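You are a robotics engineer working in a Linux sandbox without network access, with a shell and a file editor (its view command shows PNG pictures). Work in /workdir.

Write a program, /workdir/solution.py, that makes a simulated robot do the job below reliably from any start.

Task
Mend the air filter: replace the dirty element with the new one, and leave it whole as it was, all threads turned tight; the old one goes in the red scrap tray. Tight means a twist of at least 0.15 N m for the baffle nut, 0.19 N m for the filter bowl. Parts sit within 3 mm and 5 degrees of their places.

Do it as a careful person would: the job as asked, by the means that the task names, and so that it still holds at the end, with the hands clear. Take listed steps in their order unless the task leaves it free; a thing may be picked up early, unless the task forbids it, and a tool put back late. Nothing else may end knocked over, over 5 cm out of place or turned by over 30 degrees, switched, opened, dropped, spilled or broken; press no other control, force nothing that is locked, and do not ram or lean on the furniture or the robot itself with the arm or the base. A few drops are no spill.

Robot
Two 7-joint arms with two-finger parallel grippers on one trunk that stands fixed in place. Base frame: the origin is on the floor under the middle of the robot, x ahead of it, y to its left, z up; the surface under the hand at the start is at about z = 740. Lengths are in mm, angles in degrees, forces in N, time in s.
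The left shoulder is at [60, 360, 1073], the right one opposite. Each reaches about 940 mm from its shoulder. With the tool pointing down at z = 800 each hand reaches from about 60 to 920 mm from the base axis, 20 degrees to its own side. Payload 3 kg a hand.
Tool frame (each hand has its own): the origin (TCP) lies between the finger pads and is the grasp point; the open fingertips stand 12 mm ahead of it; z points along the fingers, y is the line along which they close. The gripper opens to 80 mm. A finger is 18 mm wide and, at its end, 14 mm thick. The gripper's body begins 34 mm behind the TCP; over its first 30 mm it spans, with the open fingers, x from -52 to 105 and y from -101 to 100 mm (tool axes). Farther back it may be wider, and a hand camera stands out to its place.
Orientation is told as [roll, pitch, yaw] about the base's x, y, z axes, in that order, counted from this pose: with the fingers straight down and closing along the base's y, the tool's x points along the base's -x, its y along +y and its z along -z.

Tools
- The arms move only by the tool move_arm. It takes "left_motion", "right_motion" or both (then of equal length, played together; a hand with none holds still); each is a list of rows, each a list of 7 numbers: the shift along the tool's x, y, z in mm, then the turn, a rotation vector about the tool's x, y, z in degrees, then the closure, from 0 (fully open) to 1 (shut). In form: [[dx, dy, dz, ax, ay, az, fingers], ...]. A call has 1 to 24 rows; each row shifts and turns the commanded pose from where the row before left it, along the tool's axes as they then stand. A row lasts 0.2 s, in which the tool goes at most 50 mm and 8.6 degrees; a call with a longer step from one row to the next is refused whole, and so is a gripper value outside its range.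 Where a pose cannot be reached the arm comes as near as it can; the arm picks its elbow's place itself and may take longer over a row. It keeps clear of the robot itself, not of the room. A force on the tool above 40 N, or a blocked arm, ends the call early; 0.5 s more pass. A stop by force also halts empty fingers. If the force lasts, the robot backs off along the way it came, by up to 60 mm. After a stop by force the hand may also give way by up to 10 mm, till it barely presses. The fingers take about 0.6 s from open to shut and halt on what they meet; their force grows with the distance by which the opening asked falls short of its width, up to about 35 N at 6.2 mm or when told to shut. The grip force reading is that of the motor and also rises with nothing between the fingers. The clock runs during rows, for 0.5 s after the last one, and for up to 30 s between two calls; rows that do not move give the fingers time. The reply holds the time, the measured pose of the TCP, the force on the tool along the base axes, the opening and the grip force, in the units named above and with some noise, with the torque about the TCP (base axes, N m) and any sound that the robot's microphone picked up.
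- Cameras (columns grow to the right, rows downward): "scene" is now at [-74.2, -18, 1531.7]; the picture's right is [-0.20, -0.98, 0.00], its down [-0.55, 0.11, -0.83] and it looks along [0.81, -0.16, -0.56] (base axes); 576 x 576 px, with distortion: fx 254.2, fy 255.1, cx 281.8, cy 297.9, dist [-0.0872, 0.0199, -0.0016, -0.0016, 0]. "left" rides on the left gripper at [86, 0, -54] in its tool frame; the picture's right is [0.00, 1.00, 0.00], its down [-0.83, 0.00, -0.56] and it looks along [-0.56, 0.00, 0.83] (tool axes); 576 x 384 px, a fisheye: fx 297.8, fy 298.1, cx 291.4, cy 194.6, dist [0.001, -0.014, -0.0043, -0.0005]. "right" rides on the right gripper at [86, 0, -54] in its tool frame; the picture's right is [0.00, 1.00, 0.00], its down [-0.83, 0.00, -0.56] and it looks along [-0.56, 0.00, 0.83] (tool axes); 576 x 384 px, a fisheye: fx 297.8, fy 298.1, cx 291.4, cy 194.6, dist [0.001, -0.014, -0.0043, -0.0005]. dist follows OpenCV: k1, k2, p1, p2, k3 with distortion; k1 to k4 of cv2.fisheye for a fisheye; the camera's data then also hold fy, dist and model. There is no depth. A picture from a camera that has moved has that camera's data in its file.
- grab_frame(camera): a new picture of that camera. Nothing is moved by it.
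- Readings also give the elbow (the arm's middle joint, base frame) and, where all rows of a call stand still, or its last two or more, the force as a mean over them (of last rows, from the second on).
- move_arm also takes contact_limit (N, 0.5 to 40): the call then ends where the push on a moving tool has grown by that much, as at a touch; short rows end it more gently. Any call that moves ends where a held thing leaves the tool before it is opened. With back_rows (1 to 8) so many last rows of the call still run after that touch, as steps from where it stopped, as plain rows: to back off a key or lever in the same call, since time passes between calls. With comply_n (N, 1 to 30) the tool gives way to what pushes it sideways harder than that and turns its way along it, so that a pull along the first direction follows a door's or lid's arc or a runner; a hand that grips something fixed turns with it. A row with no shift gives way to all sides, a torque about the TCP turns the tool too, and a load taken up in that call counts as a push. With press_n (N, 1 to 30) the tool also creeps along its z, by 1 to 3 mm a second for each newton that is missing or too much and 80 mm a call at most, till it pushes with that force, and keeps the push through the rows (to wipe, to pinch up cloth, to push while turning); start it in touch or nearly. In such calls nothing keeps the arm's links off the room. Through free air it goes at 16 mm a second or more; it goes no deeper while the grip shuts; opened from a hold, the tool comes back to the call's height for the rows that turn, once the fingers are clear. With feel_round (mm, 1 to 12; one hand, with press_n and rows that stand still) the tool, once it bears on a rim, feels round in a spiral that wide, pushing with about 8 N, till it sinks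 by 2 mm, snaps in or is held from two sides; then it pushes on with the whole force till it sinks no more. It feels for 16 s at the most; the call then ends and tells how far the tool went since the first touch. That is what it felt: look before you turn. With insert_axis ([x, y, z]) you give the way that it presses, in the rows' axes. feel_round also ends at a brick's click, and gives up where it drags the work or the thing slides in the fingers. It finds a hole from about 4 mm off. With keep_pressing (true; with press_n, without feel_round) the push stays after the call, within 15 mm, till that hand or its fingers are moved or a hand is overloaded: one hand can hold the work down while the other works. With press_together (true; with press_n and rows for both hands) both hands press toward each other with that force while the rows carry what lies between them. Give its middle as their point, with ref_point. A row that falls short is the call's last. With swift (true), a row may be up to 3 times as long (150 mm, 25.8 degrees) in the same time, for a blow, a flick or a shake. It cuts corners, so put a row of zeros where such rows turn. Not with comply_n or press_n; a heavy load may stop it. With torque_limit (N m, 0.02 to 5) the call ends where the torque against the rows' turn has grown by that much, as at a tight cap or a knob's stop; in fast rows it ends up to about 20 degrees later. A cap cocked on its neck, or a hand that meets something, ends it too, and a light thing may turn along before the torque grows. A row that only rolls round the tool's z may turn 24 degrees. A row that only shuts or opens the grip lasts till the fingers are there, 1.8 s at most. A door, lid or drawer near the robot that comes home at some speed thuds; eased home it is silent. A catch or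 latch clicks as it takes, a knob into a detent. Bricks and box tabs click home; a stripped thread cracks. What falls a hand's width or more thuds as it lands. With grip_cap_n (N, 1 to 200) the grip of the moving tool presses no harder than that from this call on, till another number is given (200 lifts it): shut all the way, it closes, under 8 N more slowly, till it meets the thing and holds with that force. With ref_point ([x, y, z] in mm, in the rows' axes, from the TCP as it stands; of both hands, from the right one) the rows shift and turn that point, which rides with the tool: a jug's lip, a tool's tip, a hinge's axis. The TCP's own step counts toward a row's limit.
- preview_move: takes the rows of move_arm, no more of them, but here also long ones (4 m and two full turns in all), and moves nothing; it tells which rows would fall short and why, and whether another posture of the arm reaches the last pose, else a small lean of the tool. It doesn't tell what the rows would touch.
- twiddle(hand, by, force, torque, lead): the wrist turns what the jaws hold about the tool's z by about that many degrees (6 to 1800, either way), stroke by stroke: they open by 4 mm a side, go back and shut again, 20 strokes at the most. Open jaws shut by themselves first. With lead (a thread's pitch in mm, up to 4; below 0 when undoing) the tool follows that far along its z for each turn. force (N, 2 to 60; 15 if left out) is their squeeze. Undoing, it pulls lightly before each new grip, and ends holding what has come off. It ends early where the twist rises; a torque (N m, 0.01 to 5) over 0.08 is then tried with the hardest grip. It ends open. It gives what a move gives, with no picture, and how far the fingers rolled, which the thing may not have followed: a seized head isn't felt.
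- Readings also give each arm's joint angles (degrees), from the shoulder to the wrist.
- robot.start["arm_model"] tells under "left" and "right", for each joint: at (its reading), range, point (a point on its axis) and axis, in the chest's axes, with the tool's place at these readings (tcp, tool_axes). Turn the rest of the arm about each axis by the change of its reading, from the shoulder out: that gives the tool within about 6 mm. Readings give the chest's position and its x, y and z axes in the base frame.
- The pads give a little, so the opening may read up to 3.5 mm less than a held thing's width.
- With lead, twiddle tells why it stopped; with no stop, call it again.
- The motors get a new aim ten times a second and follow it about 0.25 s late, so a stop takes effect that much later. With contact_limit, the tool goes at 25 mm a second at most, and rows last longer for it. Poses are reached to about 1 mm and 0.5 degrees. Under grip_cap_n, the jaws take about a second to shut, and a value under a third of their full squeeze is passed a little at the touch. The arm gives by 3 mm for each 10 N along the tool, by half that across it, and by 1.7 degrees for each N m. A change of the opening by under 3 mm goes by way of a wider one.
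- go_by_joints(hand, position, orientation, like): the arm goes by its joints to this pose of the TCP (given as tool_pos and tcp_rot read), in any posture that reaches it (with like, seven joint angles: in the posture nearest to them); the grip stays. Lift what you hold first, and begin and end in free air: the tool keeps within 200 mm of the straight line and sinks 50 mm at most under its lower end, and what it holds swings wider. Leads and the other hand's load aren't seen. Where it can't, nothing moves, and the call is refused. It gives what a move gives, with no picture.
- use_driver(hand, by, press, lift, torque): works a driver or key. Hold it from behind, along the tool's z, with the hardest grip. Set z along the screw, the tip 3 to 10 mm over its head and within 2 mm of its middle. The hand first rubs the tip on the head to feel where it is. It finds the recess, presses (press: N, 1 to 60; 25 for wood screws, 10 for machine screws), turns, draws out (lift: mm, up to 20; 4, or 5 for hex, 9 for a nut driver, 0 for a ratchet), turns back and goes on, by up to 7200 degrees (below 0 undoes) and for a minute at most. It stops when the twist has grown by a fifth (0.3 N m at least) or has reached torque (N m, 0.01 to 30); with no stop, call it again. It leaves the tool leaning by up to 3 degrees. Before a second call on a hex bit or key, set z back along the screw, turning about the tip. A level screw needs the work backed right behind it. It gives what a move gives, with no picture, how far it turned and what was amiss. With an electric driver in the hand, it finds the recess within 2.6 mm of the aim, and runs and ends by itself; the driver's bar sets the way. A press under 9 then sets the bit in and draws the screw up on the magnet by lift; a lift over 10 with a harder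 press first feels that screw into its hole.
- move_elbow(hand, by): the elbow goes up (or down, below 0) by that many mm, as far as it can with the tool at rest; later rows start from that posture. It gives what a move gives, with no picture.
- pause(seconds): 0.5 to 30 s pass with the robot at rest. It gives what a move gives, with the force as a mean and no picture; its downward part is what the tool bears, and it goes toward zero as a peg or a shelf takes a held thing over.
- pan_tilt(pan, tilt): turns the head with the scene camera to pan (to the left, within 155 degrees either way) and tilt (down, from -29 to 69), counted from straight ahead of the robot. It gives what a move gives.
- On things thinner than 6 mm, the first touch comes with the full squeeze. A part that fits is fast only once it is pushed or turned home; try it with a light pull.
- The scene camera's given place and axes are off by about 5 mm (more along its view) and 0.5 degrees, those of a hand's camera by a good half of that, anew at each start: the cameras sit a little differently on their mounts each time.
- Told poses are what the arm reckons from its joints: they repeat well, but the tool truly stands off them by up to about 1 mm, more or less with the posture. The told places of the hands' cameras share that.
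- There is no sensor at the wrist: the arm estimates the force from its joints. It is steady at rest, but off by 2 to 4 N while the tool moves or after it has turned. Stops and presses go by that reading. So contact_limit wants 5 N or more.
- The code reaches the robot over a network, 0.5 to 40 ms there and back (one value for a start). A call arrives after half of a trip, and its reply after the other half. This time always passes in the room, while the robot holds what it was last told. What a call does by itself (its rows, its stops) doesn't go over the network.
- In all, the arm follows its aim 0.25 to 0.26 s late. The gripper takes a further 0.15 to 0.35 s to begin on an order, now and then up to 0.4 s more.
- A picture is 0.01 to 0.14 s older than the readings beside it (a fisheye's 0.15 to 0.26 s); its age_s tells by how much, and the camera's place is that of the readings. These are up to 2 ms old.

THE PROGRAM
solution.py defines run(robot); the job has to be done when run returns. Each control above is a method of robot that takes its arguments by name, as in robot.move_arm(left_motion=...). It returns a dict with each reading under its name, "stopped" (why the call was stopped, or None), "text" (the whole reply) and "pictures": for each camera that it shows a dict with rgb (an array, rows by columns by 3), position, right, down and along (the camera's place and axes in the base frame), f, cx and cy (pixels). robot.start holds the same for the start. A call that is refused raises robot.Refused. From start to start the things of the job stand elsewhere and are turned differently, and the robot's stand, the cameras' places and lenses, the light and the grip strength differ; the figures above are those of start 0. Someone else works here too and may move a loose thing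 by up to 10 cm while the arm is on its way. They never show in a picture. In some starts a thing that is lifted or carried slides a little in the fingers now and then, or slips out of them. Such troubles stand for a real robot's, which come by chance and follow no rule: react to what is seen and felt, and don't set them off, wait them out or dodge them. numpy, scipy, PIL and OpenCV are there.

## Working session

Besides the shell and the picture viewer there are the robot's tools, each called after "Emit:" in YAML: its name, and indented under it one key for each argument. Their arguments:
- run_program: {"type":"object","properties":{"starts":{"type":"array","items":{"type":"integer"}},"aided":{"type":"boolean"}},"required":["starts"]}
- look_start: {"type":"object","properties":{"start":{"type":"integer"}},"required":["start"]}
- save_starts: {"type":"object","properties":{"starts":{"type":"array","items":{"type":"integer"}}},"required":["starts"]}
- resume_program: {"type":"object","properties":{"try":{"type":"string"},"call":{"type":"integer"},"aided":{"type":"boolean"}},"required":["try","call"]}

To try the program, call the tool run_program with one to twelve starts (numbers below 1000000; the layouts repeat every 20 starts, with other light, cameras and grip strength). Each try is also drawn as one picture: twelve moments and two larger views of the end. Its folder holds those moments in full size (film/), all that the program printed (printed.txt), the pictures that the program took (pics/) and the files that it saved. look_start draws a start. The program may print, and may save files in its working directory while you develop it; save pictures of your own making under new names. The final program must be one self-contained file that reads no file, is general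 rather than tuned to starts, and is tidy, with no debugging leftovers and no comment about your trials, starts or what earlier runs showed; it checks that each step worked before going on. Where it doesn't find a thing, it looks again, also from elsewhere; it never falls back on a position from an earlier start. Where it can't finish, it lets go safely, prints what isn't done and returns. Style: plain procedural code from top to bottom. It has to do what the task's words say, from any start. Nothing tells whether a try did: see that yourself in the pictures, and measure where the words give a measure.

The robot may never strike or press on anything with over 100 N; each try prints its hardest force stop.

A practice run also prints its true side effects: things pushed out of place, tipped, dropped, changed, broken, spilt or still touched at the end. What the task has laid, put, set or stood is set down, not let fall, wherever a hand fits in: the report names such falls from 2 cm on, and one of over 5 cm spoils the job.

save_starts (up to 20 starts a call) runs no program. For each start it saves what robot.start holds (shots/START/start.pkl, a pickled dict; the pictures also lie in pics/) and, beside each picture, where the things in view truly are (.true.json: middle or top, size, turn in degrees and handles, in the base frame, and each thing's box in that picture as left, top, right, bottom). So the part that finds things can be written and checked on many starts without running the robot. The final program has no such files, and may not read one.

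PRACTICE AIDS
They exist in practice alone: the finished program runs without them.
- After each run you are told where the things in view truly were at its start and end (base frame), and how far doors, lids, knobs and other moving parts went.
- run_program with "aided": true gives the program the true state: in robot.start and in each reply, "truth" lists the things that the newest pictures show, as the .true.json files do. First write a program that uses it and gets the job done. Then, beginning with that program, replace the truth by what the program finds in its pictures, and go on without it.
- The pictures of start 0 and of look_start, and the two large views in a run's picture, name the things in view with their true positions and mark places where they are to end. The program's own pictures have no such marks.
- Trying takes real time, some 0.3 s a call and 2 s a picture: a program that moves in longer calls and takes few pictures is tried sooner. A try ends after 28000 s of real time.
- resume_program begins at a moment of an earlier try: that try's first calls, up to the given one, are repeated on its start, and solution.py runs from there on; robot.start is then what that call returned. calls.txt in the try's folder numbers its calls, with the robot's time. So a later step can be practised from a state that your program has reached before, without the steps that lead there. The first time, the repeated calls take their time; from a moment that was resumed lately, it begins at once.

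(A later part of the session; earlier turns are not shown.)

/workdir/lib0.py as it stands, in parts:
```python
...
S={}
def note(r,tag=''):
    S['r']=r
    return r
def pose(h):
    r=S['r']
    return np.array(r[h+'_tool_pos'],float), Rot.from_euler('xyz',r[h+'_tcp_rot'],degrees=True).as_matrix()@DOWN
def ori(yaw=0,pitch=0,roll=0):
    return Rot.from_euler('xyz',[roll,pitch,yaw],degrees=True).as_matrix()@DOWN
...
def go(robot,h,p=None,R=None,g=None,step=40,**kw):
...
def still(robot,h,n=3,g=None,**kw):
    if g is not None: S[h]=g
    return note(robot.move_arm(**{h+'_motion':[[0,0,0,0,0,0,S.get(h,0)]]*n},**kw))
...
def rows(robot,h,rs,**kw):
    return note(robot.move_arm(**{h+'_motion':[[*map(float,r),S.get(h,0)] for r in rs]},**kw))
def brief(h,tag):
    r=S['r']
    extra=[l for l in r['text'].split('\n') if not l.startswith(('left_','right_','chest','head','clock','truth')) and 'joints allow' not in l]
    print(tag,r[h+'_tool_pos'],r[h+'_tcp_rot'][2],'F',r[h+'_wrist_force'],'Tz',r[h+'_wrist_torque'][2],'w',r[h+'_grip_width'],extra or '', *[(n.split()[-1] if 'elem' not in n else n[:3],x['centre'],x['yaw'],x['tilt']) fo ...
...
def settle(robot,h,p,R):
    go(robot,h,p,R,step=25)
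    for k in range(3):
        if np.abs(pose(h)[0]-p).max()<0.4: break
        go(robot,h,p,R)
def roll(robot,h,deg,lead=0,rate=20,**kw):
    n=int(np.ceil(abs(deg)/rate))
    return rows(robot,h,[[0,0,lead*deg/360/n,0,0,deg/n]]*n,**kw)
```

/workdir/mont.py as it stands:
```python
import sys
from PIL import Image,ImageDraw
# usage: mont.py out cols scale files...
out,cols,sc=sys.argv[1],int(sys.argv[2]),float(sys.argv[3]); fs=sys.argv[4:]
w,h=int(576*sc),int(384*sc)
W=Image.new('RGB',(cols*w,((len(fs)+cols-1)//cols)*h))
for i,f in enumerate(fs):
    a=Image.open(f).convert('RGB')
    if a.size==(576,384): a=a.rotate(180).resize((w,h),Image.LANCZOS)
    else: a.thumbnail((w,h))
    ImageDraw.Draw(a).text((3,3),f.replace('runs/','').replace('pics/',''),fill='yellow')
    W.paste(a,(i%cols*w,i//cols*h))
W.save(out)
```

View /workdir/pics/a.png

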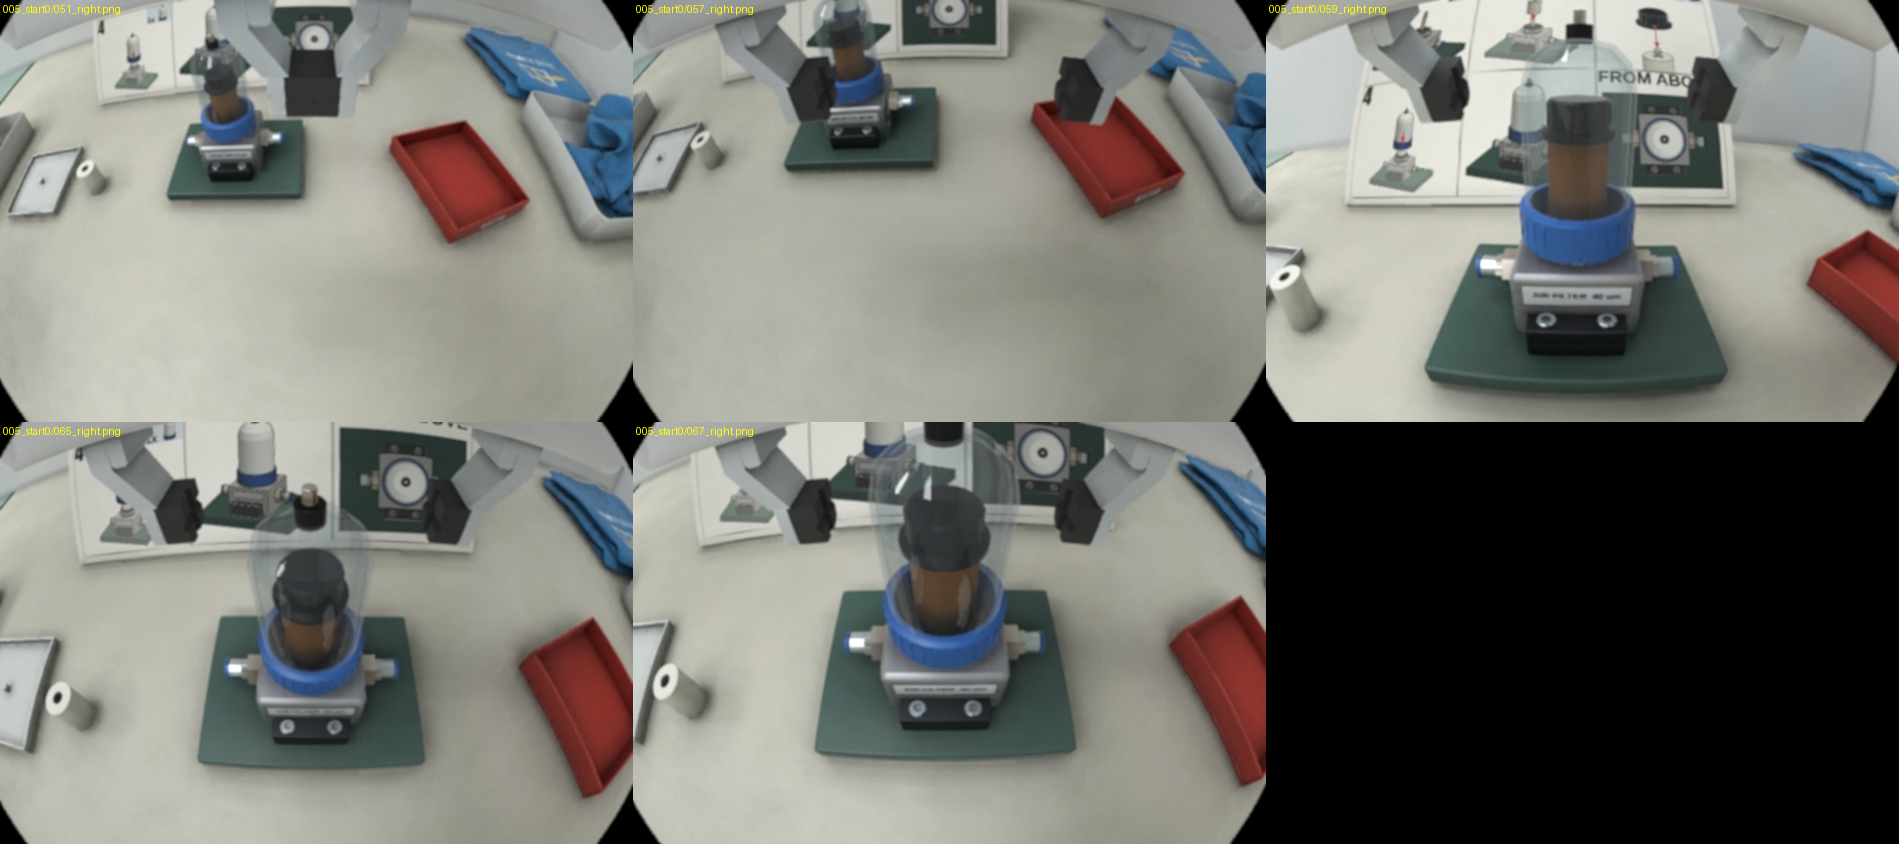

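```bash
cd /workdir; cat lib0.py > solution.py; cat >> solution.py <<'E'
def run(robot):
    h='right'; S[h]=0; S['watch']=['filter bowl']
    note(robot.pause(seconds=0.5)); brief(h,'p')
    still(robot,h,1,g=1); brief(h,'shut')
    rows(robot,h,[[0,0,-2,0,0,0]]*3,contact_limit=6); brief(h,'pull')
    if S['r']['stopped']: return
    p,R=pose(h)
    go(robot,h,p+[0,0,75],step=15); brief(h,'up')
    if S['r']['stopped']: return
    go(robot,h,[500,-120,p[2]+75],ori()); brief(h,'over')
    robot.grab_frame(camera=h)
    go(robot,h,[500,-120,815],ori()); brief(h,'over')
    go(robot,h,[500,-120,800],ori(),step=2,contact_limit=6); brief(h,'down')
    still(robot,h,1,g=0); brief(h,'open')
    go(robot,h,[500,-120,900],ori()); brief(h,'over')
    robot.grab_frame(camera=h)
    go(robot,h,[625,-40,870],ori(0,-30))
    robot.grab_frame(camera=h)
    settle(robot,h,[653.3,-39,890],ori())
    robot.grab_frame(camera=h)
    settle(robot,h,[653.,-39,861],ori())
    robot.grab_frame(camera=h)
    S['watch']=['baffle nut','filter head']
    roll(robot,h,90); brief(h,'back')
    for k in range(3):
        still(robot,h,1,g=1); brief(h,'shut')
        roll(robot,h,-180,lead=1.25,rate=15)
        brief(h,'undo')
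        rows(robot,h,[[0,0,-1,0,0,0]]*3,contact_limit=6); brief(h,'pull')
        rows(robot,h,[[0,0,1,0,0,0]]*3,contact_limit=6); brief(h,'push')
        still(robot,h,1,g=0.45); brief(h,'open')
        roll(robot,h,180); brief(h,'back')
E
```

```text
(no output)
```

Emit:
resume_program:
  try: "005_start0"
  call: 55
  aided: true

```text
start 0: the program ran to its end; ended at 69 s after 3 calls; force stops 0; side effects: af baffle is still touched; picture: runs/006_start0/film.png
truly, at the start (base frame, mm): new element middle [623.0, 138.0, 758.0], turned -90.0 degrees; baffle nut middle [653.0, -40.0, 851.0], turned -90.0 degrees; filter bowl middle [653.0, -40.0, 839.0], turned -90.0 degrees; dirty element middle [653.0, -40.0, 825.0], turned -90.0 degrees; red scrap tray top [626.0, -281.0, 745.0], turned -70.0 degrees; red scrap tray middle [626.0, -281.0, 752.0], turned -70.0 degrees; white spares tray middle [632.0, 248.0, 747.0], turned -87.0 degrees; filter head middle [653.0, -40.0, 795.0], turned -90.0 degrees; blue t-shirt middle [652.0, -569.0, 780.0], its own corners (two of the hem, then the upper outer ends) [[696.0, -628.0, 745.0], [648.0, -592.0, 745.0], [659.0, -470.0, 745.0], [735.0, -608.0, 745.0]], the middle of its top edge [645.0, -544.0, 801.0], 17% lying open; leaflet middle [888.0, 11.0, 873.0], turned -89.0 degrees; shirt basket middle [650.0, -565.0, 765.0], turned -90.0 degrees
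truly, at the end (base frame, mm): new element middle [623.0, 138.0, 758.0], turned -90.0 degrees; baffle nut middle [653.0, -40.0, 851.0], turned -90.0 degrees; filter bowl middle [499.0, -122.0, 786.0], turned -179.0 degrees; dirty element middle [653.0, -40.0, 825.0], turned -90.0 degrees; red scrap tray top [626.0, -281.0, 745.0], turned -70.0 degrees; filter head middle [653.0, -40.0, 795.0], turned -90.0 degrees; leaflet middle [888.0, 11.0, 873.0], turned -89.0 degrees; red scrap tray middle [626.0, -281.0, 752.0], turned -70.0 degrees; white spares tray middle [632.0, 248.0, 747.0], turned -87.0 degrees; orange t-shirt middle [652.0, 491.0, 780.0], its own corners (two of the hem, then the upper outer ends) [[696.0, 432.0, 745.0], [648.0, 468.0, 745.0], [659.0, 590.0, 745.0], [735.0, 452.0, 745.0]], the middle of its top edge [645.0, 516.0, 801.0], 17% lying open; shirt basket middle [650.0, 495.0, 765.0], turned -90.0 degrees
p [653.7, -38.9, 868.3] -0.4 F [1.1, -1.0, 0.7] Tz -0.06 w 79.6  ('bowl', [499.0, -122.0, 786.0], -179.0, 0)
shut [653.7, -39.0, 868.3] -0.5 F [0.3, -0.8, 0.4] Tz -0.03 w 24.5  ('bowl', [499.0, -122.0, 786.0], -179.0, 0)
pull [653.7, -39.0, 868.3] -0.5 F [-0.1, 0.1, -0.2] Tz -0.02 w 24.5 ["stopped in row 3 (right hand): the force on the tool changed by as much as was asked; the commanded pose now lies on the row's line, as far along as the tool got"] ('bowl', [499.0, -122.0, 786.0], -179.0, 0)
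```

```bash
cd /workdir; head -16 runs/006_start0/printed.txt | cut -c1-300; tail -1 runs/006_start0/calls.txt; python3 mont.py pics/a.png 3 1.1 $(ls runs/006_start0/pics/*_right.png | tail -5)
```

```text
p [653.7, -38.9, 868.3] -0.4 F [1.1, -1.0, 0.7] Tz -0.06 w 79.6  ('bowl', [499.0, -122.0, 786.0], -179.0, 0)
shut [653.7, -39.0, 868.3] -0.5 F [0.3, -0.8, 0.4] Tz -0.03 w 24.5  ('bowl', [499.0, -122.0, 786.0], -179.0, 0)
pull [653.7, -39.0, 868.3] -0.5 F [-0.1, 0.1, -0.2] Tz -0.02 w 24.5 ["stopped in row 3 (right hand): the force on the tool changed by as much as was asked; the commanded pose now lies on the row's line, as far along as the tool got"] ('bowl', [499.0, -122.0, 786.0], -179.0, 0)
58 69.2 s move_arm
```

View /workdir/pics/a.png

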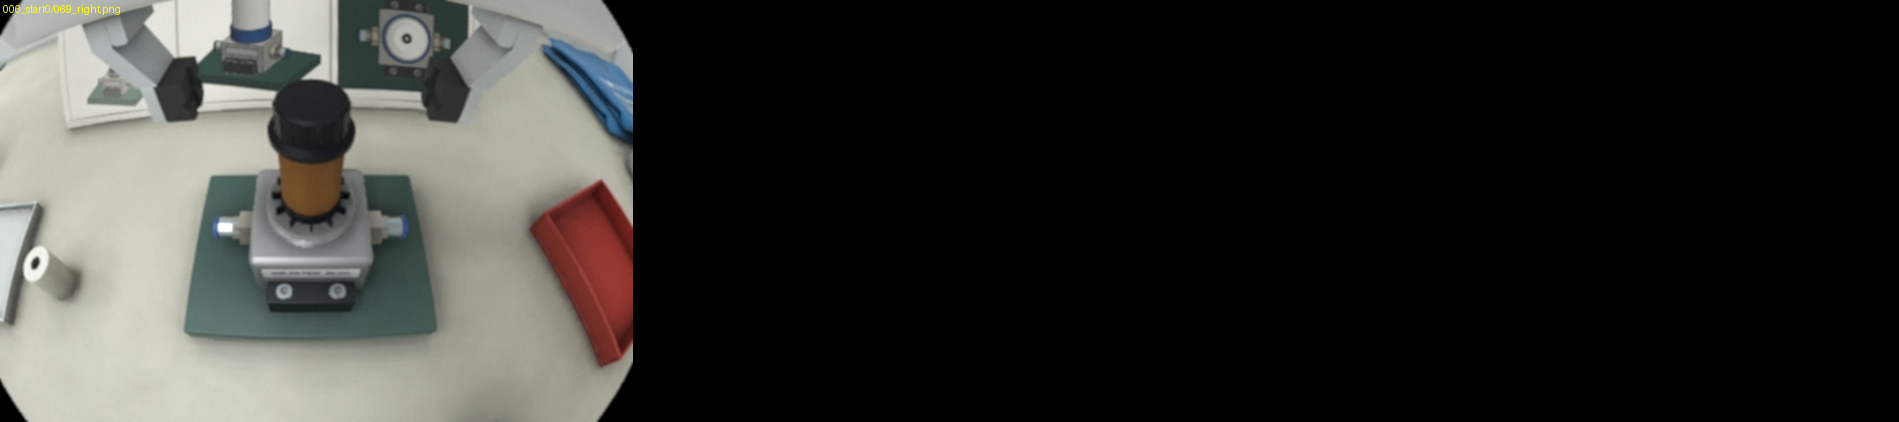

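```bash
cd /workdir; cat lib0.py > solution.py; cat >> solution.py <<'E'
def run(robot):
    h='right'; S[h]=0
    S['watch']=['baffle nut','filter head']
    note(robot.pause(seconds=0.5)); brief(h,'p')
    settle(robot,h,[653.,-39,860],ori())
    robot.grab_frame(camera=h)
    roll(robot,h,45); brief(h,'back')
    for k in range(20):
        still(robot,h,1,g=1); brief(h,'shut')
        roll(robot,h,-90,lead=1.25,rate=15)
        z=pose(h)[0][2]
        rows(robot,h,[[0,0,-1,0,0,0]]*4,contact_limit=6); brief(h,'pull')
        if not S['r']['stopped']: break
        still(robot,h,1,g=0.45)
        roll(robot,h,90)
        p,R=pose(h);p[2]=z
        go(robot,h,p)
    p,R=pose(h)
    go(robot,h,p+[0,0,25],step=15); brief(h,'up')
    go(robot,h,p+[0,0,25],ori()); brief(h,'up')
    robot.grab_frame(camera=h)
    go(robot,h,[500,-20,p[2]+25],ori()); brief(h,'over')
    go(robot,h,[500,-20,765],ori()); brief(h,'over')
    go(robot,h,[500,-20,753],ori(),step=2,contact_limit=6); brief(h,'down')
    still(robot,h,1,g=0.3); brief(h,'open')
    go(robot,h,[500,-20,890],ori()); brief(h,'over')
    S['watch']=['dirty element','filter head']
    settle(robot,h,[653.,-39,880],ori())
    robot.grab_frame(camera=h)
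    settle(robot,h,[653.,-39,835],ori())
    still(robot,h,1,g=1); brief(h,'shut')
    robot.grab_frame(camera=h)
    go(robot,h,[653,-39,890],ori(),step=10); brief(h,'up')
    robot.grab_frame(camera=h)
    go(robot,h,[626,-281,890],ori()); brief(h,'over')
    go(robot,h,[626,-281,785],ori()); brief(h,'over')
    go(robot,h,[626,-281,765],ori(),step=2,contact_limit=6); brief(h,'down')
    still(robot,h,1,g=0.4); brief(h,'open')
    go(robot,h,[626,-281,890],ori()); brief(h,'over')
    robot.grab_frame(camera=h)
    go(robot,h,[635,-40,850],ori(0,-30),g=0)
    robot.grab_frame(camera=h)
E
```

```text
(no output)
```

Emit:
resume_program:
  try: "005_start0"
  call: 55
  aided: true

```text
start 0: the program ran to its end; ended at 264 s after 152 calls; force stops 2, the hardest at 45 N; side effects: af head was pushed out of place; picture: runs/007_start0/film.png
truly, at the start (base frame, mm): new element middle [623.0, 138.0, 758.0], turned -90.0 degrees; baffle nut middle [653.0, -40.0, 851.0], turned -90.0 degrees; filter bowl middle [653.0, -40.0, 839.0], turned -90.0 degrees; dirty element middle [653.0, -40.0, 825.0], turned -90.0 degrees; red scrap tray top [626.0, -281.0, 745.0], turned -70.0 degrees; red scrap tray middle [626.0, -281.0, 752.0], turned -70.0 degrees; white spares tray middle [632.0, 248.0, 747.0], turned -87.0 degrees; filter head middle [653.0, -40.0, 795.0], turned -90.0 degrees; blue t-shirt middle [652.0, -569.0, 780.0], its own corners (two of the hem, then the upper outer ends) [[696.0, -628.0, 745.0], [648.0, -592.0, 745.0], [659.0, -470.0, 745.0], [735.0, -608.0, 745.0]], the middle of its top edge [645.0, -544.0, 801.0], 17% lying open; leaflet middle [888.0, 11.0, 873.0], turned -89.0 degrees; shirt basket middle [650.0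, -565.0, 765.0], turned -90.0 degrees
truly, at the end (base frame, mm): new element middle [623.0, 138.0, 758.0], turned -90.0 degrees; baffle nut middle [612.0, -261.0, 881.0], turned 22.0 degrees; filter bowl middle [499.0, -125.0, 786.0], turned -179.0 degrees; dirty element middle [613.0, -261.0, 850.0], turned -105.0 degrees; red scrap tray top [626.0, -281.0, 745.0], turned -70.0 degrees; filter head middle [612.0, -261.0, 820.0], turned -108.0 degrees; leaflet middle [888.0, 11.0, 873.0], turned -89.0 degrees; red scrap tray middle [626.0, -281.0, 752.0], turned -70.0 degrees; white spares tray middle [632.0, 248.0, 747.0], turned -87.0 degrees; orange t-shirt middle [652.0, 491.0, 780.0], its own corners (two of the hem, then the upper outer ends) [[696.0, 432.0, 745.0], [648.0, 468.0, 745.0], [659.0, 590.0, 745.0], [735.0, 452.0, 745.0]], the middle of its top edge [645.0, 516.0, 801.0], 17% lying open; shirt basket middle [650.0, 495.0, 765.0], turned -90.0 degrees
 [653.0, -40.0, 856.0], -93.0, 0) ('head', [653.0, -40.0, 795.0], -90.0, 0)
down [503.1, -18.3, 785.8] -0.3 F [-3.3, 0.7, 1.1] Tz -0.15 w 44.3 ['stops so far: 1, the hardest at 45 N', "stopped in row 3 (right hand): the force on the tool changed by as much as was asked; the commanded pose now lies on the row's line, as far along as the tool got"] ('nut', [653.0, -40.0, 856.0], -93.0, 0) ('head', [653.0, -40.0, 795.0], -90.0, 0)
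open [503.3, -18.6, 786.0] -0.4 F [-2.2, 0.7, 2.9] Tz -0.09 w 56.2 ['stops so far: 1, the hardest at 45 N'] ('nut', [653.0, -40.0, 856.0], -93.0, 0) ('head', [653.0, -40.0, 795.0], -90.0, 0)
over [500.2, -20.9, 889.0] 0.1 F [-1.2, 0.0, -1.2] Tz -0.13 w 56.2 ['stops so far: 1, the hardest at 45 N'] ('nut', [653.0, -40.0, 856.0], -93.0, 0) ('head', [653.0, -40.0, 795.0], -90.0, 0)
shut [653.2, -39.2, 835.3] -0.3 F [-1.6, -0.7, -1.5] Tz -0.09 w 25.5 ['stops so far: 1, the hardest at 45 N'] ('dir', [654.0, -40.0, 825.0], -88.0, 0) ('head', [653.0, -40.0, 795.0], -90.0, 0)
up [652.6, -38.2, 889.4] -0.2 F [-1.5, -1.4, -20.3] Tz -0.35 w 25.5 ['stops so far: 1, the hardest at 45 N'] ('dir', [653.0, -39.0, 879.0], -88.0, 0) ('head', [653.0, -39.0, 845.0], -90.0, 0)
over [627.6, -280.9, 890.1] 0.0 F [-2.2, -1.8, -19.6] Tz -0.19 w 25.5 ['stops so far: 1, the hardest at 45 N'] ('dir', [628.0, -282.0, 880.0], -88.0, 0) ('head', [627.0, -282.0, 845.0], -90.0, 0)
over [629.7, -280.4, 864.6] 0.0 F [-2.9, -1.5, -7.0] Tz -0.36 w 25.5 ['stops so far: 2, the hardest at 45 N', 'stopped in row 3 (right hand): the force on the tool passed its limit at 40 N (the readings are from after the stop); the commanded pose is now the measured one'] ('dir', [629.0, -282.0, 855.0], -87.0, 1) ('head', [629.0, -282.0, 820.0], -90.0, 0)
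down [628.5, -281.2, 864.7] 0.0 F [-2.0, -1.5, -11.9] Tz 0.07 w 25.5 ['stops so far: 2, the hardest at 45 N', "stopped in row 3 (right hand): the force on the tool changed by as much as was asked; the commanded pose now lies on the row's line, as far along as the tool got"] ('dir', [628.0, -282.0, 855.0], -87.0, 1) ('head', [627.0, -282.0, 821.0], -90.0, 1)
open [628.1, -282.2, 865.1] 0.0 F [-0.4, -0.4, 0.7] Tz 0.23 w 47.5 ['stops so far: 2, the hardest at 45 N'] ('dir', [627.0, -282.0, 850.0], -88.0, 0) ('head', [627.0, -282.0, 820.0], -90.0, 0)
over [626.6, -280.3, 888.5] 0.0 F [1.7, -0.1, -0.8] Tz 0.15 w 47.5 ['stops so far: 2, the hardest at 45 N'] ('dir', [627.0, -282.0, 850.0], -88.0, 0) ('head', [627.0, -282.0, 820.0], -90.0, 0)
```

```bash
cd /workdir; head -32 runs/007_start0/printed.txt | sed 's/the force on the tool changed.*got//' | cut -c1-200; tail -1 runs/007_start0/calls.txt; python3 mont.py pics/a.png 3 1.1 $(ls runs/007_start0/pics/*_right.png | tail -6)
```

```text
p [653.7, -38.9, 868.2] -0.4 F [1.1, -1.0, 0.7] Tz -0.06 w 79.6  ('nut', [653.0, -40.0, 851.0], -90.0, 0) ('head', [653.0, -40.0, 795.0], -90.0, 0)
back [652.7, -39.2, 859.4] -45.2 F [-0.8, -1.2, -2.7] Tz -0.41 w 79.6  ('nut', [653.0, -40.0, 851.0], -90.0, 0) ('head', [653.0, -40.0, 795.0], -90.0, 0)
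shut [652.7, -39.0, 859.4] -45.0 F [0.9, -0.7, -3.2] Tz -0.39 w 25.3  ('nut', [653.0, -40.0, 851.0], -90.0, 0) ('head', [653.0, -40.0, 795.0], -90.0, 0)
pull [652.8, -38.9, 859.7] 45.0 F [-1.4, -0.4, 0.6] Tz 0.0 w 25.3 ["stopped in row 4 (right hand): "] ('nut', [653.0, -40.0, 851.0], 0.0, 0) ('head', [653.0, -40.0, 795.0], -90.0, 0)
shut [653.0, -38.9, 859.5] -44.8 F [0.8, -3.7, -0.5] Tz -0.49 w 25.3  ('nut', [653.0, -40.0, 851.0], -3.0, 0) ('head', [653.0, -40.0, 795.0], -90.0, 0)
pull [653.0, -39.0, 859.8] 44.9 F [0.0, -0.3, -1.0] Tz -0.01 w 25.3 ["stopped in row 4 (right hand): "] ('nut', [653.0, -40.0, 851.0], 87.0, 0) ('head', [653.0, -40.0, 795.0], -90.0, 0)
shut [653.0, -38.9, 860.0] -44.9 F [0.1, -1.9, -1.3] Tz -0.47 w 25.3  ('nut', [653.0, -40.0, 851.0], 87.0, 0) ('head', [653.0, -40.0, 795.0], -90.0, 0)
pull [653.0, -38.8, 860.7] 45.2 F [-0.5, -1.0, -0.4] Tz 0.01 w 25.3 ["stopped in row 4 (right hand): "] ('nut', [653.0, -40.0, 852.0], 177.0, 0) ('head', [653.0, -40.0, 795.0], -90.0, 0)
shut [653.0, -38.7, 860.3] -45.0 F [2.0, -2.6, -1.2] Tz -0.3 w 25.3  ('nut', [653.0, -40.0, 852.0], 177.0, 0) ('head', [653.0, -40.0, 795.0], -90.0, 0)
pull [653.0, -38.8, 860.7] 44.8 F [-0.5, -1.4, 1.0] Tz -0.03 w 25.3 ["stopped in row 4 (right hand): "] ('nut', [653.0, -40.0, 852.0], -93.0, 0) ('head', [653.0, -40.0, 795.0], -90.0, 0)
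shut [652.8, -38.6, 860.4] -45.0 F [1.1, -2.9, -1.8] Tz -0.37 w 25.5  ('nut', [653.0, -40.0, 852.0], -93.0, 0) ('head', [653.0, -40.0, 795.0], -90.0, 0)
pull [652.9, -38.8, 860.8] 45.0 F [1.0, -0.1, 1.6] Tz -0.02 w 25.3 ["stopped in row 4 (right hand): "] ('nut', [653.0, -40.0, 852.0], -3.0, 0) ('head', [653.0, -40.0, 795.0], -90.0, 0)
shut [652.7, -38.4, 861.0] -45.0 F [2.4, -2.6, -0.2] Tz -0.18 w 25.3  ('nut', [653.0, -40.0, 852.0], -3.0, 0) ('head', [653.0, -40.0, 795.0], -90.0, 0)
pull [652.8, -39.0, 861.3] 45.1 F [-1.2, -0.2, -0.3] Tz 0.03 w 25.3 ["stopped in row 4 (right hand): "] ('nut', [653.0, -40.0, 852.0], 87.0, 0) ('head', [653.0, -40.0, 795.0], -90.0, 0)
shut [652.9, -38.6, 861.3] -45.0 F [-1.1, -3.9, -1.0] Tz -0.33 w 25.3  ('nut', [653.0, -40.0, 852.0], 87.0, 0) ('head', [653.0, -40.0, 795.0], -90.0, 0)
pull [652.9, -38.9, 861.7] 44.8 F [-0.8, 0.1, -1.1] Tz 0.0 w 25.3 ["stopped in row 4 (right hand): "] ('nut', [653.0, -40.0, 853.0], 177.0, 0) ('head', [653.0, -40.0, 795.0], -90.0, 0)
shut [652.6, -38.5, 861.4] -44.9 F [0.4, -2.0, -2.6] Tz -0.34 w 25.3  ('nut', [653.0, -40.0, 853.0], 177.0, 0) ('head', [653.0, -40.0, 795.0], -90.0, 0)
pull [652.6, -39.1, 861.8] 45.1 F [-1.6, -0.3, -0.4] Tz 0.01 w 25.3 ["stopped in row 3 (right hand): "] ('nut', [653.0, -40.0, 853.0], -93.0, 0) ('head', [653.0, -40.0, 795.0], -90.0, 0)
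shut [653.0, -38.7, 861.1] -44.9 F [0.9, -3.6, -0.9] Tz -0.39 w 25.5  ('nut', [653.0, -40.0, 853.0], -93.0, 0) ('head', [653.0, -40.0, 795.0], -90.0, 0)
pull [653.1, -38.5, 861.6] 45.1 F [-0.9, -0.1, 0.3] Tz 0.0 w 25.3 ["stopped in row 4 (right hand): "] ('nut', [653.0, -40.0, 853.0], -3.0, 0) ('head', [653.0, -40.0, 795.0], -90.0, 0)
shut [652.6, -38.4, 861.6] -44.8 F [1.0, -3.3, -0.5] Tz -0.17 w 25.3  ('nut', [653.0, -40.0, 853.0], -3.0, 0) ('head', [653.0, -40.0, 795.0], -90.0, 0)
pull [652.6, -38.9, 861.9] 44.9 F [-1.9, -0.7, -0.7] Tz 0.01 w 25.3 ["stopped in row 4 (right hand): "] ('nut', [653.0, -40.0, 853.0], 86.0, 0) ('head', [653.0, -40.0, 795.0], -90.0, 0)
shut [653.1, -39.1, 861.9] -45.0 F [1.8, -3.0, -1.5] Tz -0.39 w 25.5  ('nut', [653.0, -40.0, 853.0], 88.0, 0) ('head', [653.0, -40.0, 795.0], -90.0, 0)
pull [653.1, -38.7, 862.3] 45.1 F [-0.6, 0.4, -1.1] Tz -0.01 w 25.3 ["stopped in row 4 (right hand): "] ('nut', [653.0, -40.0, 854.0], 178.0, 0) ('head', [653.0, -40.0, 795.0], -90.0, 0)
shut [652.7, -38.9, 862.4] -45.1 F [2.7, -2.7, -2.6] Tz -0.6 w 25.3  ('nut', [653.0, -40.0, 854.0], 178.0, 0) ('head', [653.0, -40.0, 795.0], -90.0, 0)
pull [652.8, -39.0, 862.7] 44.8 F [0.1, -0.4, 1.9] Tz -0.07 w 25.3 ["stopped in row 4 (right hand): "] ('nut', [653.0, -40.0, 854.0], -92.0, 0) ('head', [653.0, -40.0, 795.0], -90.0, 0)
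shut [652.9, -39.0, 862.8] -44.7 F [2.7, -4.0, -0.8] Tz -0.18 w 25.5  ('nut', [653.0, -40.0, 854.0], -92.0, 0) ('head', [653.0, -40.0, 795.0], -90.0, 0)
pull [653.0, -38.9, 863.1] 44.9 F [-0.8, 0.0, 0.2] Tz 0.04 w 25.3 ["stopped in row 4 (right hand): "] ('nut', [653.0, -40.0, 854.0], -3.0, 0) ('head', [653.0, -40.0, 795.0], -90.0, 0)
shut [652.7, -38.8, 863.5] -44.9 F [1.2, -3.7, -0.4] Tz -0.22 w 25.5  ('nut', [653.0, -40.0, 854.0], -3.0, 0) ('head', [653.0, -40.0, 795.0], -90.0, 0)
pull [652.6, -38.9, 863.8] 44.9 F [-0.3, -0.3, -0.2] Tz 0.07 w 25.5 ["stopped in row 4 (right hand): "] ('nut', [653.0, -40.0, 854.0], 87.0, 0) ('head', [653.0, -40.0, 795.0], -90.0, 0)
shut [652.8, -39.2, 864.9] -44.9 F [1.3, -6.2, -0.4] Tz -0.18 w 25.5  ('nut', [653.0, -40.0, 854.0], 87.0, 0) ('head', [653.0, -40.0, 795.0], -90.0, 0)
pull [652.9, -38.9, 865.2] 45.0 F [-0.5, -0.7, 0.2] Tz -0.04 w 25.5 ["stopped in row 4 (right hand): "] ('nut', [653.0, -40.0, 855.0], 177.0, 0) ('head', [653.0, -40.0, 795.0], -90.0, 0)
207 263.6 s grab_frame
```

View /workdir/pics/a.png

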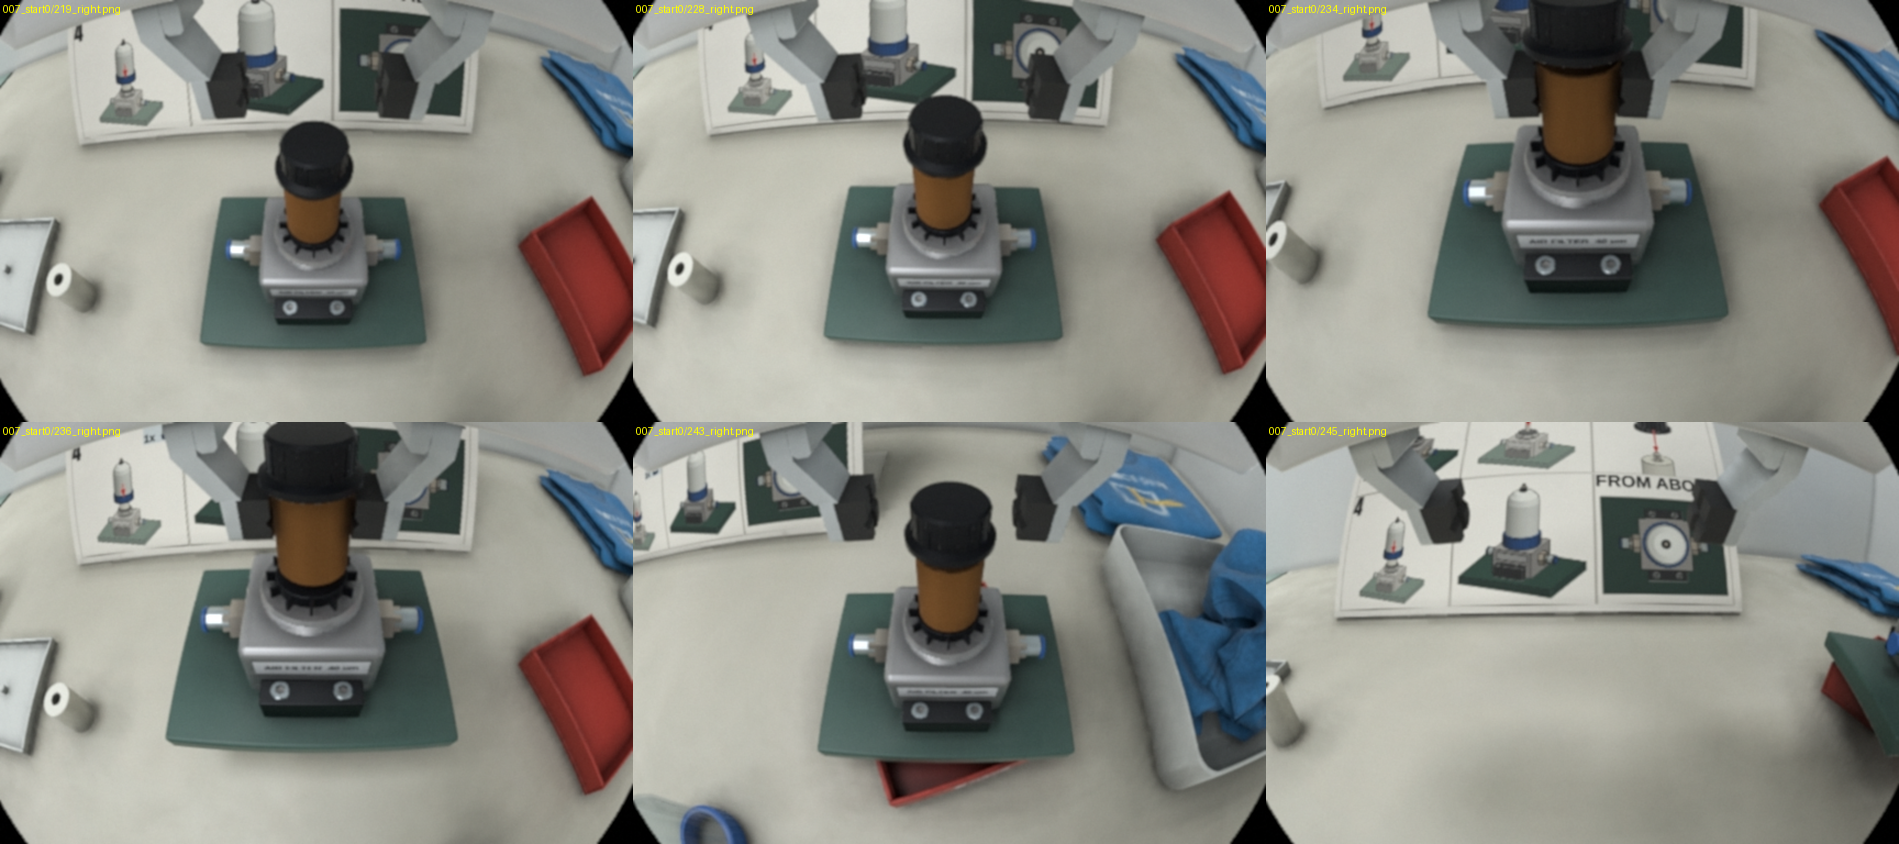

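```bash
cd /workdir; sed -n 41,45p runs/007_start0/printed.txt | cut -c1-100;  grep -n grab runs/007_start0/calls.txt | tail -8; sed -i 's/    settle(robot,h,\[653.,-39,860\],ori())/    pass/; s/    roll(robot,h,45); brief(h,.back.)/    S[h]=0.45/; s/lead=1.25/lead=1/' solution.py; python3 - <<'E'
s=open('/workdir/solution.py').read()
s=s.replace("[500,-20,","[500,30,").replace("    pass\n    robot.grab_frame(camera=h)\n","")
s=s.replace("        go(robot,h,p)\n    p,R","        go(robot,h,p)\n    else: return\n    p,R")
open('/workdir/solution.py','w').write(s)
E
```

```text
shut [653.0, -39.0, 866.6] -44.8 F [-2.2, -5.8, -1.3] Tz -0.21 w 25.3  ('nut', [653.0, -40.0, 856.0]
pull [653.0, -38.6, 867.0] 45.0 F [-0.3, -1.9, -0.8] Tz -0.09 w 25.3 ["stopped in row 4 (right hand)
up [652.6, -38.9, 891.5] -45.0 F [2.4, -2.9, -2.3] Tz -0.54 w 44.3  ('nut', [653.0, -40.0, 856.0], -
up [653.5, -39.0, 891.3] 0.2 F [1.5, -1.4, -2.1] Tz -0.26 w 44.3  ('nut', [653.0, -40.0, 856.0], -93
over [499.2, -19.0, 891.4] 0.0 F [1.3, -3.7, -2.4] Tz -0.26 w 44.3  ('nut', [653.0, -40.0, 856.0], -
55:55 65.5 s grab_frame
59:59 68.0 s grab_frame
183:183 236.0 s grab_frame
191:191 245.2 s grab_frame
197:197 250.3 s grab_frame
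199:199 252.9 s grab_frame
205:205 261.6 s grab_frame
207:207 263.6 s grab_frame
```

Emit:
resume_program:
  try: "007_start0"
  call: 180
  aided: true

```text
start 0: the program ran to its end; ended at 300 s after 55 calls; force stops 0; side effects: none; picture: runs/008_start0/film.png
truly, at the start (base frame, mm): new element middle [623.0, 138.0, 758.0], turned -90.0 degrees; baffle nut middle [653.0, -40.0, 851.0], turned -90.0 degrees; filter bowl middle [653.0, -40.0, 839.0], turned -90.0 degrees; dirty element middle [653.0, -40.0, 825.0], turned -90.0 degrees; red scrap tray top [626.0, -281.0, 745.0], turned -70.0 degrees; red scrap tray middle [626.0, -281.0, 752.0], turned -70.0 degrees; white spares tray middle [632.0, 248.0, 747.0], turned -87.0 degrees; filter head middle [653.0, -40.0, 795.0], turned -90.0 degrees; blue t-shirt middle [652.0, -569.0, 780.0], its own corners (two of the hem, then the upper outer ends) [[696.0, -628.0, 745.0], [648.0, -592.0, 745.0], [659.0, -470.0, 745.0], [735.0, -608.0, 745.0]], the middle of its top edge [645.0, -544.0, 801.0], 17% lying open; leaflet middle [888.0, 11.0, 873.0], turned -89.0 degrees; shirt basket middle [650.0, -565.0, 765.0], turned -90.0 degrees
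truly, at the end (base frame, mm): new element middle [623.0, 138.0, 758.0], turned -90.0 degrees; baffle nut middle [500.0, 29.0, 748.0], turned -48.0 degrees; filter bowl middle [499.0, -122.0, 786.0], turned -179.0 degrees; dirty element middle [653.0, -40.0, 825.0], turned -79.0 degrees; red scrap tray top [626.0, -281.0, 745.0], turned -70.0 degrees; filter head middle [653.0, -40.0, 795.0], turned -90.0 degrees; leaflet middle [888.0, 11.0, 873.0], turned -89.0 degrees; red scrap tray middle [626.0, -281.0, 752.0], turned -70.0 degrees; white spares tray middle [632.0, 248.0, 747.0], turned -87.0 degrees; orange t-shirt middle [652.0, 491.0, 780.0], its own corners (two of the hem, then the upper outer ends) [[696.0, 432.0, 745.0], [648.0, 468.0, 745.0], [659.0, 590.0, 745.0], [735.0, 452.0, 745.0]], the middle of its top edge [645.0, 516.0, 801.0], 17% lying open; shirt basket middle [650.0, 495.0, 765.0], turned -90.0 degrees
, -38.6, 871.5] 45.1 F [1.0, -0.3, 0.3] Tz 0.02 w 25.5  ('nut', [653.0, -40.0, 861.0], -3.0, 0) ('head', [653.0, -40.0, 795.0], -90.0, 0)
up [652.3, -38.6, 896.6] 45.1 F [0.5, 1.3, 0.7] Tz 0.07 w 25.5  ('nut', [653.0, -40.0, 886.0], -3.0, 0) ('head', [653.0, -40.0, 795.0], -90.0, 0)
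up [652.3, -38.2, 896.6] 0.3 F [2.6, -0.6, 0.3] Tz -0.04 w 25.5  ('nut', [653.0, -39.0, 886.0], -47.0, 0) ('head', [653.0, -40.0, 795.0], -90.0, 0)
over [501.0, 30.8, 895.9] -0.3 F [2.4, -0.5, -1.3] Tz -0.09 w 25.5  ('nut', [501.0, 30.0, 885.0], -48.0, 0) ('head', [653.0, -40.0, 795.0], -90.0, 0)
over [500.7, 30.3, 765.3] -0.3 F [3.0, -1.7, 0.9] Tz -0.11 w 25.5  ('nut', [501.0, 29.0, 755.0], -48.0, 0) ('head', [653.0, -40.0, 795.0], -90.0, 0)
down [500.1, 30.3, 759.0] 0.1 F [-0.4, 0.7, -0.4] Tz 0.21 w 25.5 ["stopped in row 6 (right hand): the force on the tool changed by as much as was asked; the commanded pose now lies on the row's line, as far along as the tool got"] ('nut', [500.0, 29.0, 748.0], -48.0, 0) ('head', [653.0, -40.0, 795.0], -90.0, 0)
open [500.2, 30.3, 759.0] 0.1 F [-0.3, 0.4, -0.7] Tz 0.25 w 56.4  ('nut', [500.0, 29.0, 748.0], -48.0, 0) ('head', [653.0, -40.0, 795.0], -90.0, 0)
over [500.1, 29.6, 889.6] 0.1 F [-1.1, -0.5, -1.2] Tz 0.08 w 56.4  ('nut', [500.0, 29.0, 748.0], -48.0, 0) ('head', [653.0, -40.0, 795.0], -90.0, 0)
shut [653.3, -38.8, 835.2] 0.1 F [-0.6, -0.3, -1.8] Tz 0.0 w 25.5  ('dir', [654.0, -40.0, 825.0], -88.0, 0) ('head', [653.0, -40.0, 795.0], -90.0, 0)
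up [652.2, -39.6, 888.6] -0.4 F [-0.3, 1.7, -0.3] Tz 0.15 w 26.0  ('dir', [653.0, -40.0, 862.0], -86.0, 0) ('head', [653.0, -40.0, 795.0], -90.0, 0)
over [646.5, -99.6, 889.4] -0.6 F [-1.5, 0.6, 0.5] Tz -0.02 w 0.0 ['stopped in row 3 (right hand): the held thing left the tool; the commanded pose is now the measured one'] ('dir', [653.0, -40.0, 825.0], -79.0, 0) ('head', [653.0, -40.0, 795.0], -90.0, 0)
over [626.7, -276.8, 784.5] 0.3 F [-1.6, 1.4, 0.4] Tz 0.24 w 0.0  ('dir', [653.0, -40.0, 825.0], -79.0, 0) ('head', [653.0, -40.0, 795.0], -90.0, 0)
down [625.3, -281.6, 764.9] 0.2 F [-0.9, -0.1, -0.6] Tz 0.12 w 0.0  ('dir', [653.0, -40.0, 825.0], -79.0, 0) ('head', [653.0, -40.0, 795.0], -90.0, 0)
open [625.4, -281.7, 764.9] -0.2 F [1.2, 0.3, 0.6] Tz 0.04 w 48.3  ('dir', [653.0, -40.0, 825.0], -79.0, 0) ('head', [653.0, -40.0, 795.0], -90.0, 0)
over [626.2, -280.6, 890.4] -0.2 F [1.2, -1.7, -1.6] Tz -0.08 w 48.3  ('dir', [653.0, -40.0, 825.0], -79.0, 0) ('head', [653.0, -40.0, 795.0], -90.0, 0)
```

```bash
cd /workdir; head -14 runs/008_start0/printed.txt | sed 's/the force on the tool changed.*got//' | cut -c1-200; tail -1 runs/008_start0/calls.txt; python3 mont.py pics/a.png 3 1.1 $(ls runs/008_start0/pics/*_right.png | tail -6)
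```

```text
p [653.4, -38.8, 866.2] -45.0 F [0.2, -4.0, -1.5] Tz -0.48 w 44.3  ('nut', [653.0, -40.0, 856.0], -93.0, 0) ('head', [653.0, -40.0, 795.0], -90.0, 0)
shut [653.1, -39.1, 866.2] -45.0 F [0.0, -4.6, -0.3] Tz -0.44 w 25.5  ('nut', [653.0, -40.0, 856.0], -93.0, 0) ('head', [653.0, -40.0, 795.0], -90.0, 0)
pull [653.1, -38.8, 866.6] 45.2 F [-0.3, 0.3, -0.1] Tz 0.13 w 25.5 ["stopped in row 4 (right hand): "] ('nut', [653.0, -40.0, 856.0], -3.0, 0) ('head', [653.0, -40.0, 795.0], -90.0, 0)
shut [652.5, -38.9, 866.7] -44.9 F [1.3, -2.3, -2.0] Tz -0.15 w 25.3  ('nut', [653.0, -40.0, 856.0], -3.0, 0) ('head', [653.0, -40.0, 795.0], -90.0, 0)
pull [652.7, -39.0, 866.9] 45.2 F [-0.3, -1.4, 0.0] Tz -0.03 w 25.3 ["stopped in row 4 (right hand): "] ('nut', [653.0, -40.0, 856.0], 87.0, 0) ('head', [653.0, -40.0, 795.0], -90.0, 0)
shut [652.9, -38.9, 867.2] -45.1 F [2.1, -2.5, -0.5] Tz -0.33 w 25.5  ('nut', [653.0, -40.0, 856.0], 87.0, 0) ('head', [653.0, -40.0, 795.0], -90.0, 0)
pull [652.8, -39.0, 867.7] 45.1 F [-1.5, -1.2, 0.7] Tz -0.04 w 25.5 ["stopped in row 4 (right hand): "] ('nut', [653.0, -40.0, 857.0], 178.0, 0) ('head', [653.0, -40.0, 795.0], -90.0, 0)
shut [652.9, -39.0, 866.9] -45.0 F [0.6, -4.0, 1.6] Tz -0.23 w 25.3  ('nut', [653.0, -40.0, 857.0], 178.0, 0) ('head', [653.0, -40.0, 795.0], -90.0, 0)
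pull [653.0, -38.7, 867.3] 44.9 F [-1.6, -0.7, 0.7] Tz 0.06 w 25.3 ["stopped in row 4 (right hand): "] ('nut', [653.0, -40.0, 857.0], -93.0, 0) ('head', [653.0, -40.0, 795.0], -90.0, 0)
shut [652.8, -38.9, 867.5] -44.9 F [-0.3, -2.9, -2.3] Tz -0.57 w 25.5  ('nut', [653.0, -40.0, 857.0], -93.0, 0) ('head', [653.0, -40.0, 795.0], -90.0, 0)
pull [652.6, -38.6, 871.5] 45.1 F [1.0, -0.3, 0.3] Tz 0.02 w 25.5  ('nut', [653.0, -40.0, 861.0], -3.0, 0) ('head', [653.0, -40.0, 795.0], -90.0, 0)
up [652.3, -38.6, 896.6] 45.1 F [0.5, 1.3, 0.7] Tz 0.07 w 25.5  ('nut', [653.0, -40.0, 886.0], -3.0, 0) ('head', [653.0, -40.0, 795.0], -90.0, 0)
up [652.3, -38.2, 896.6] 0.3 F [2.6, -0.6, 0.3] Tz -0.04 w 25.5  ('nut', [653.0, -39.0, 886.0], -47.0, 0) ('head', [653.0, -40.0, 795.0], -90.0, 0)
over [501.0, 30.8, 895.9] -0.3 F [2.4, -0.5, -1.3] Tz -0.09 w 25.5  ('nut', [501.0, 30.0, 885.0], -48.0, 0) ('head', [653.0, -40.0, 795.0], -90.0, 0)
235 300.3 s grab_frame
```

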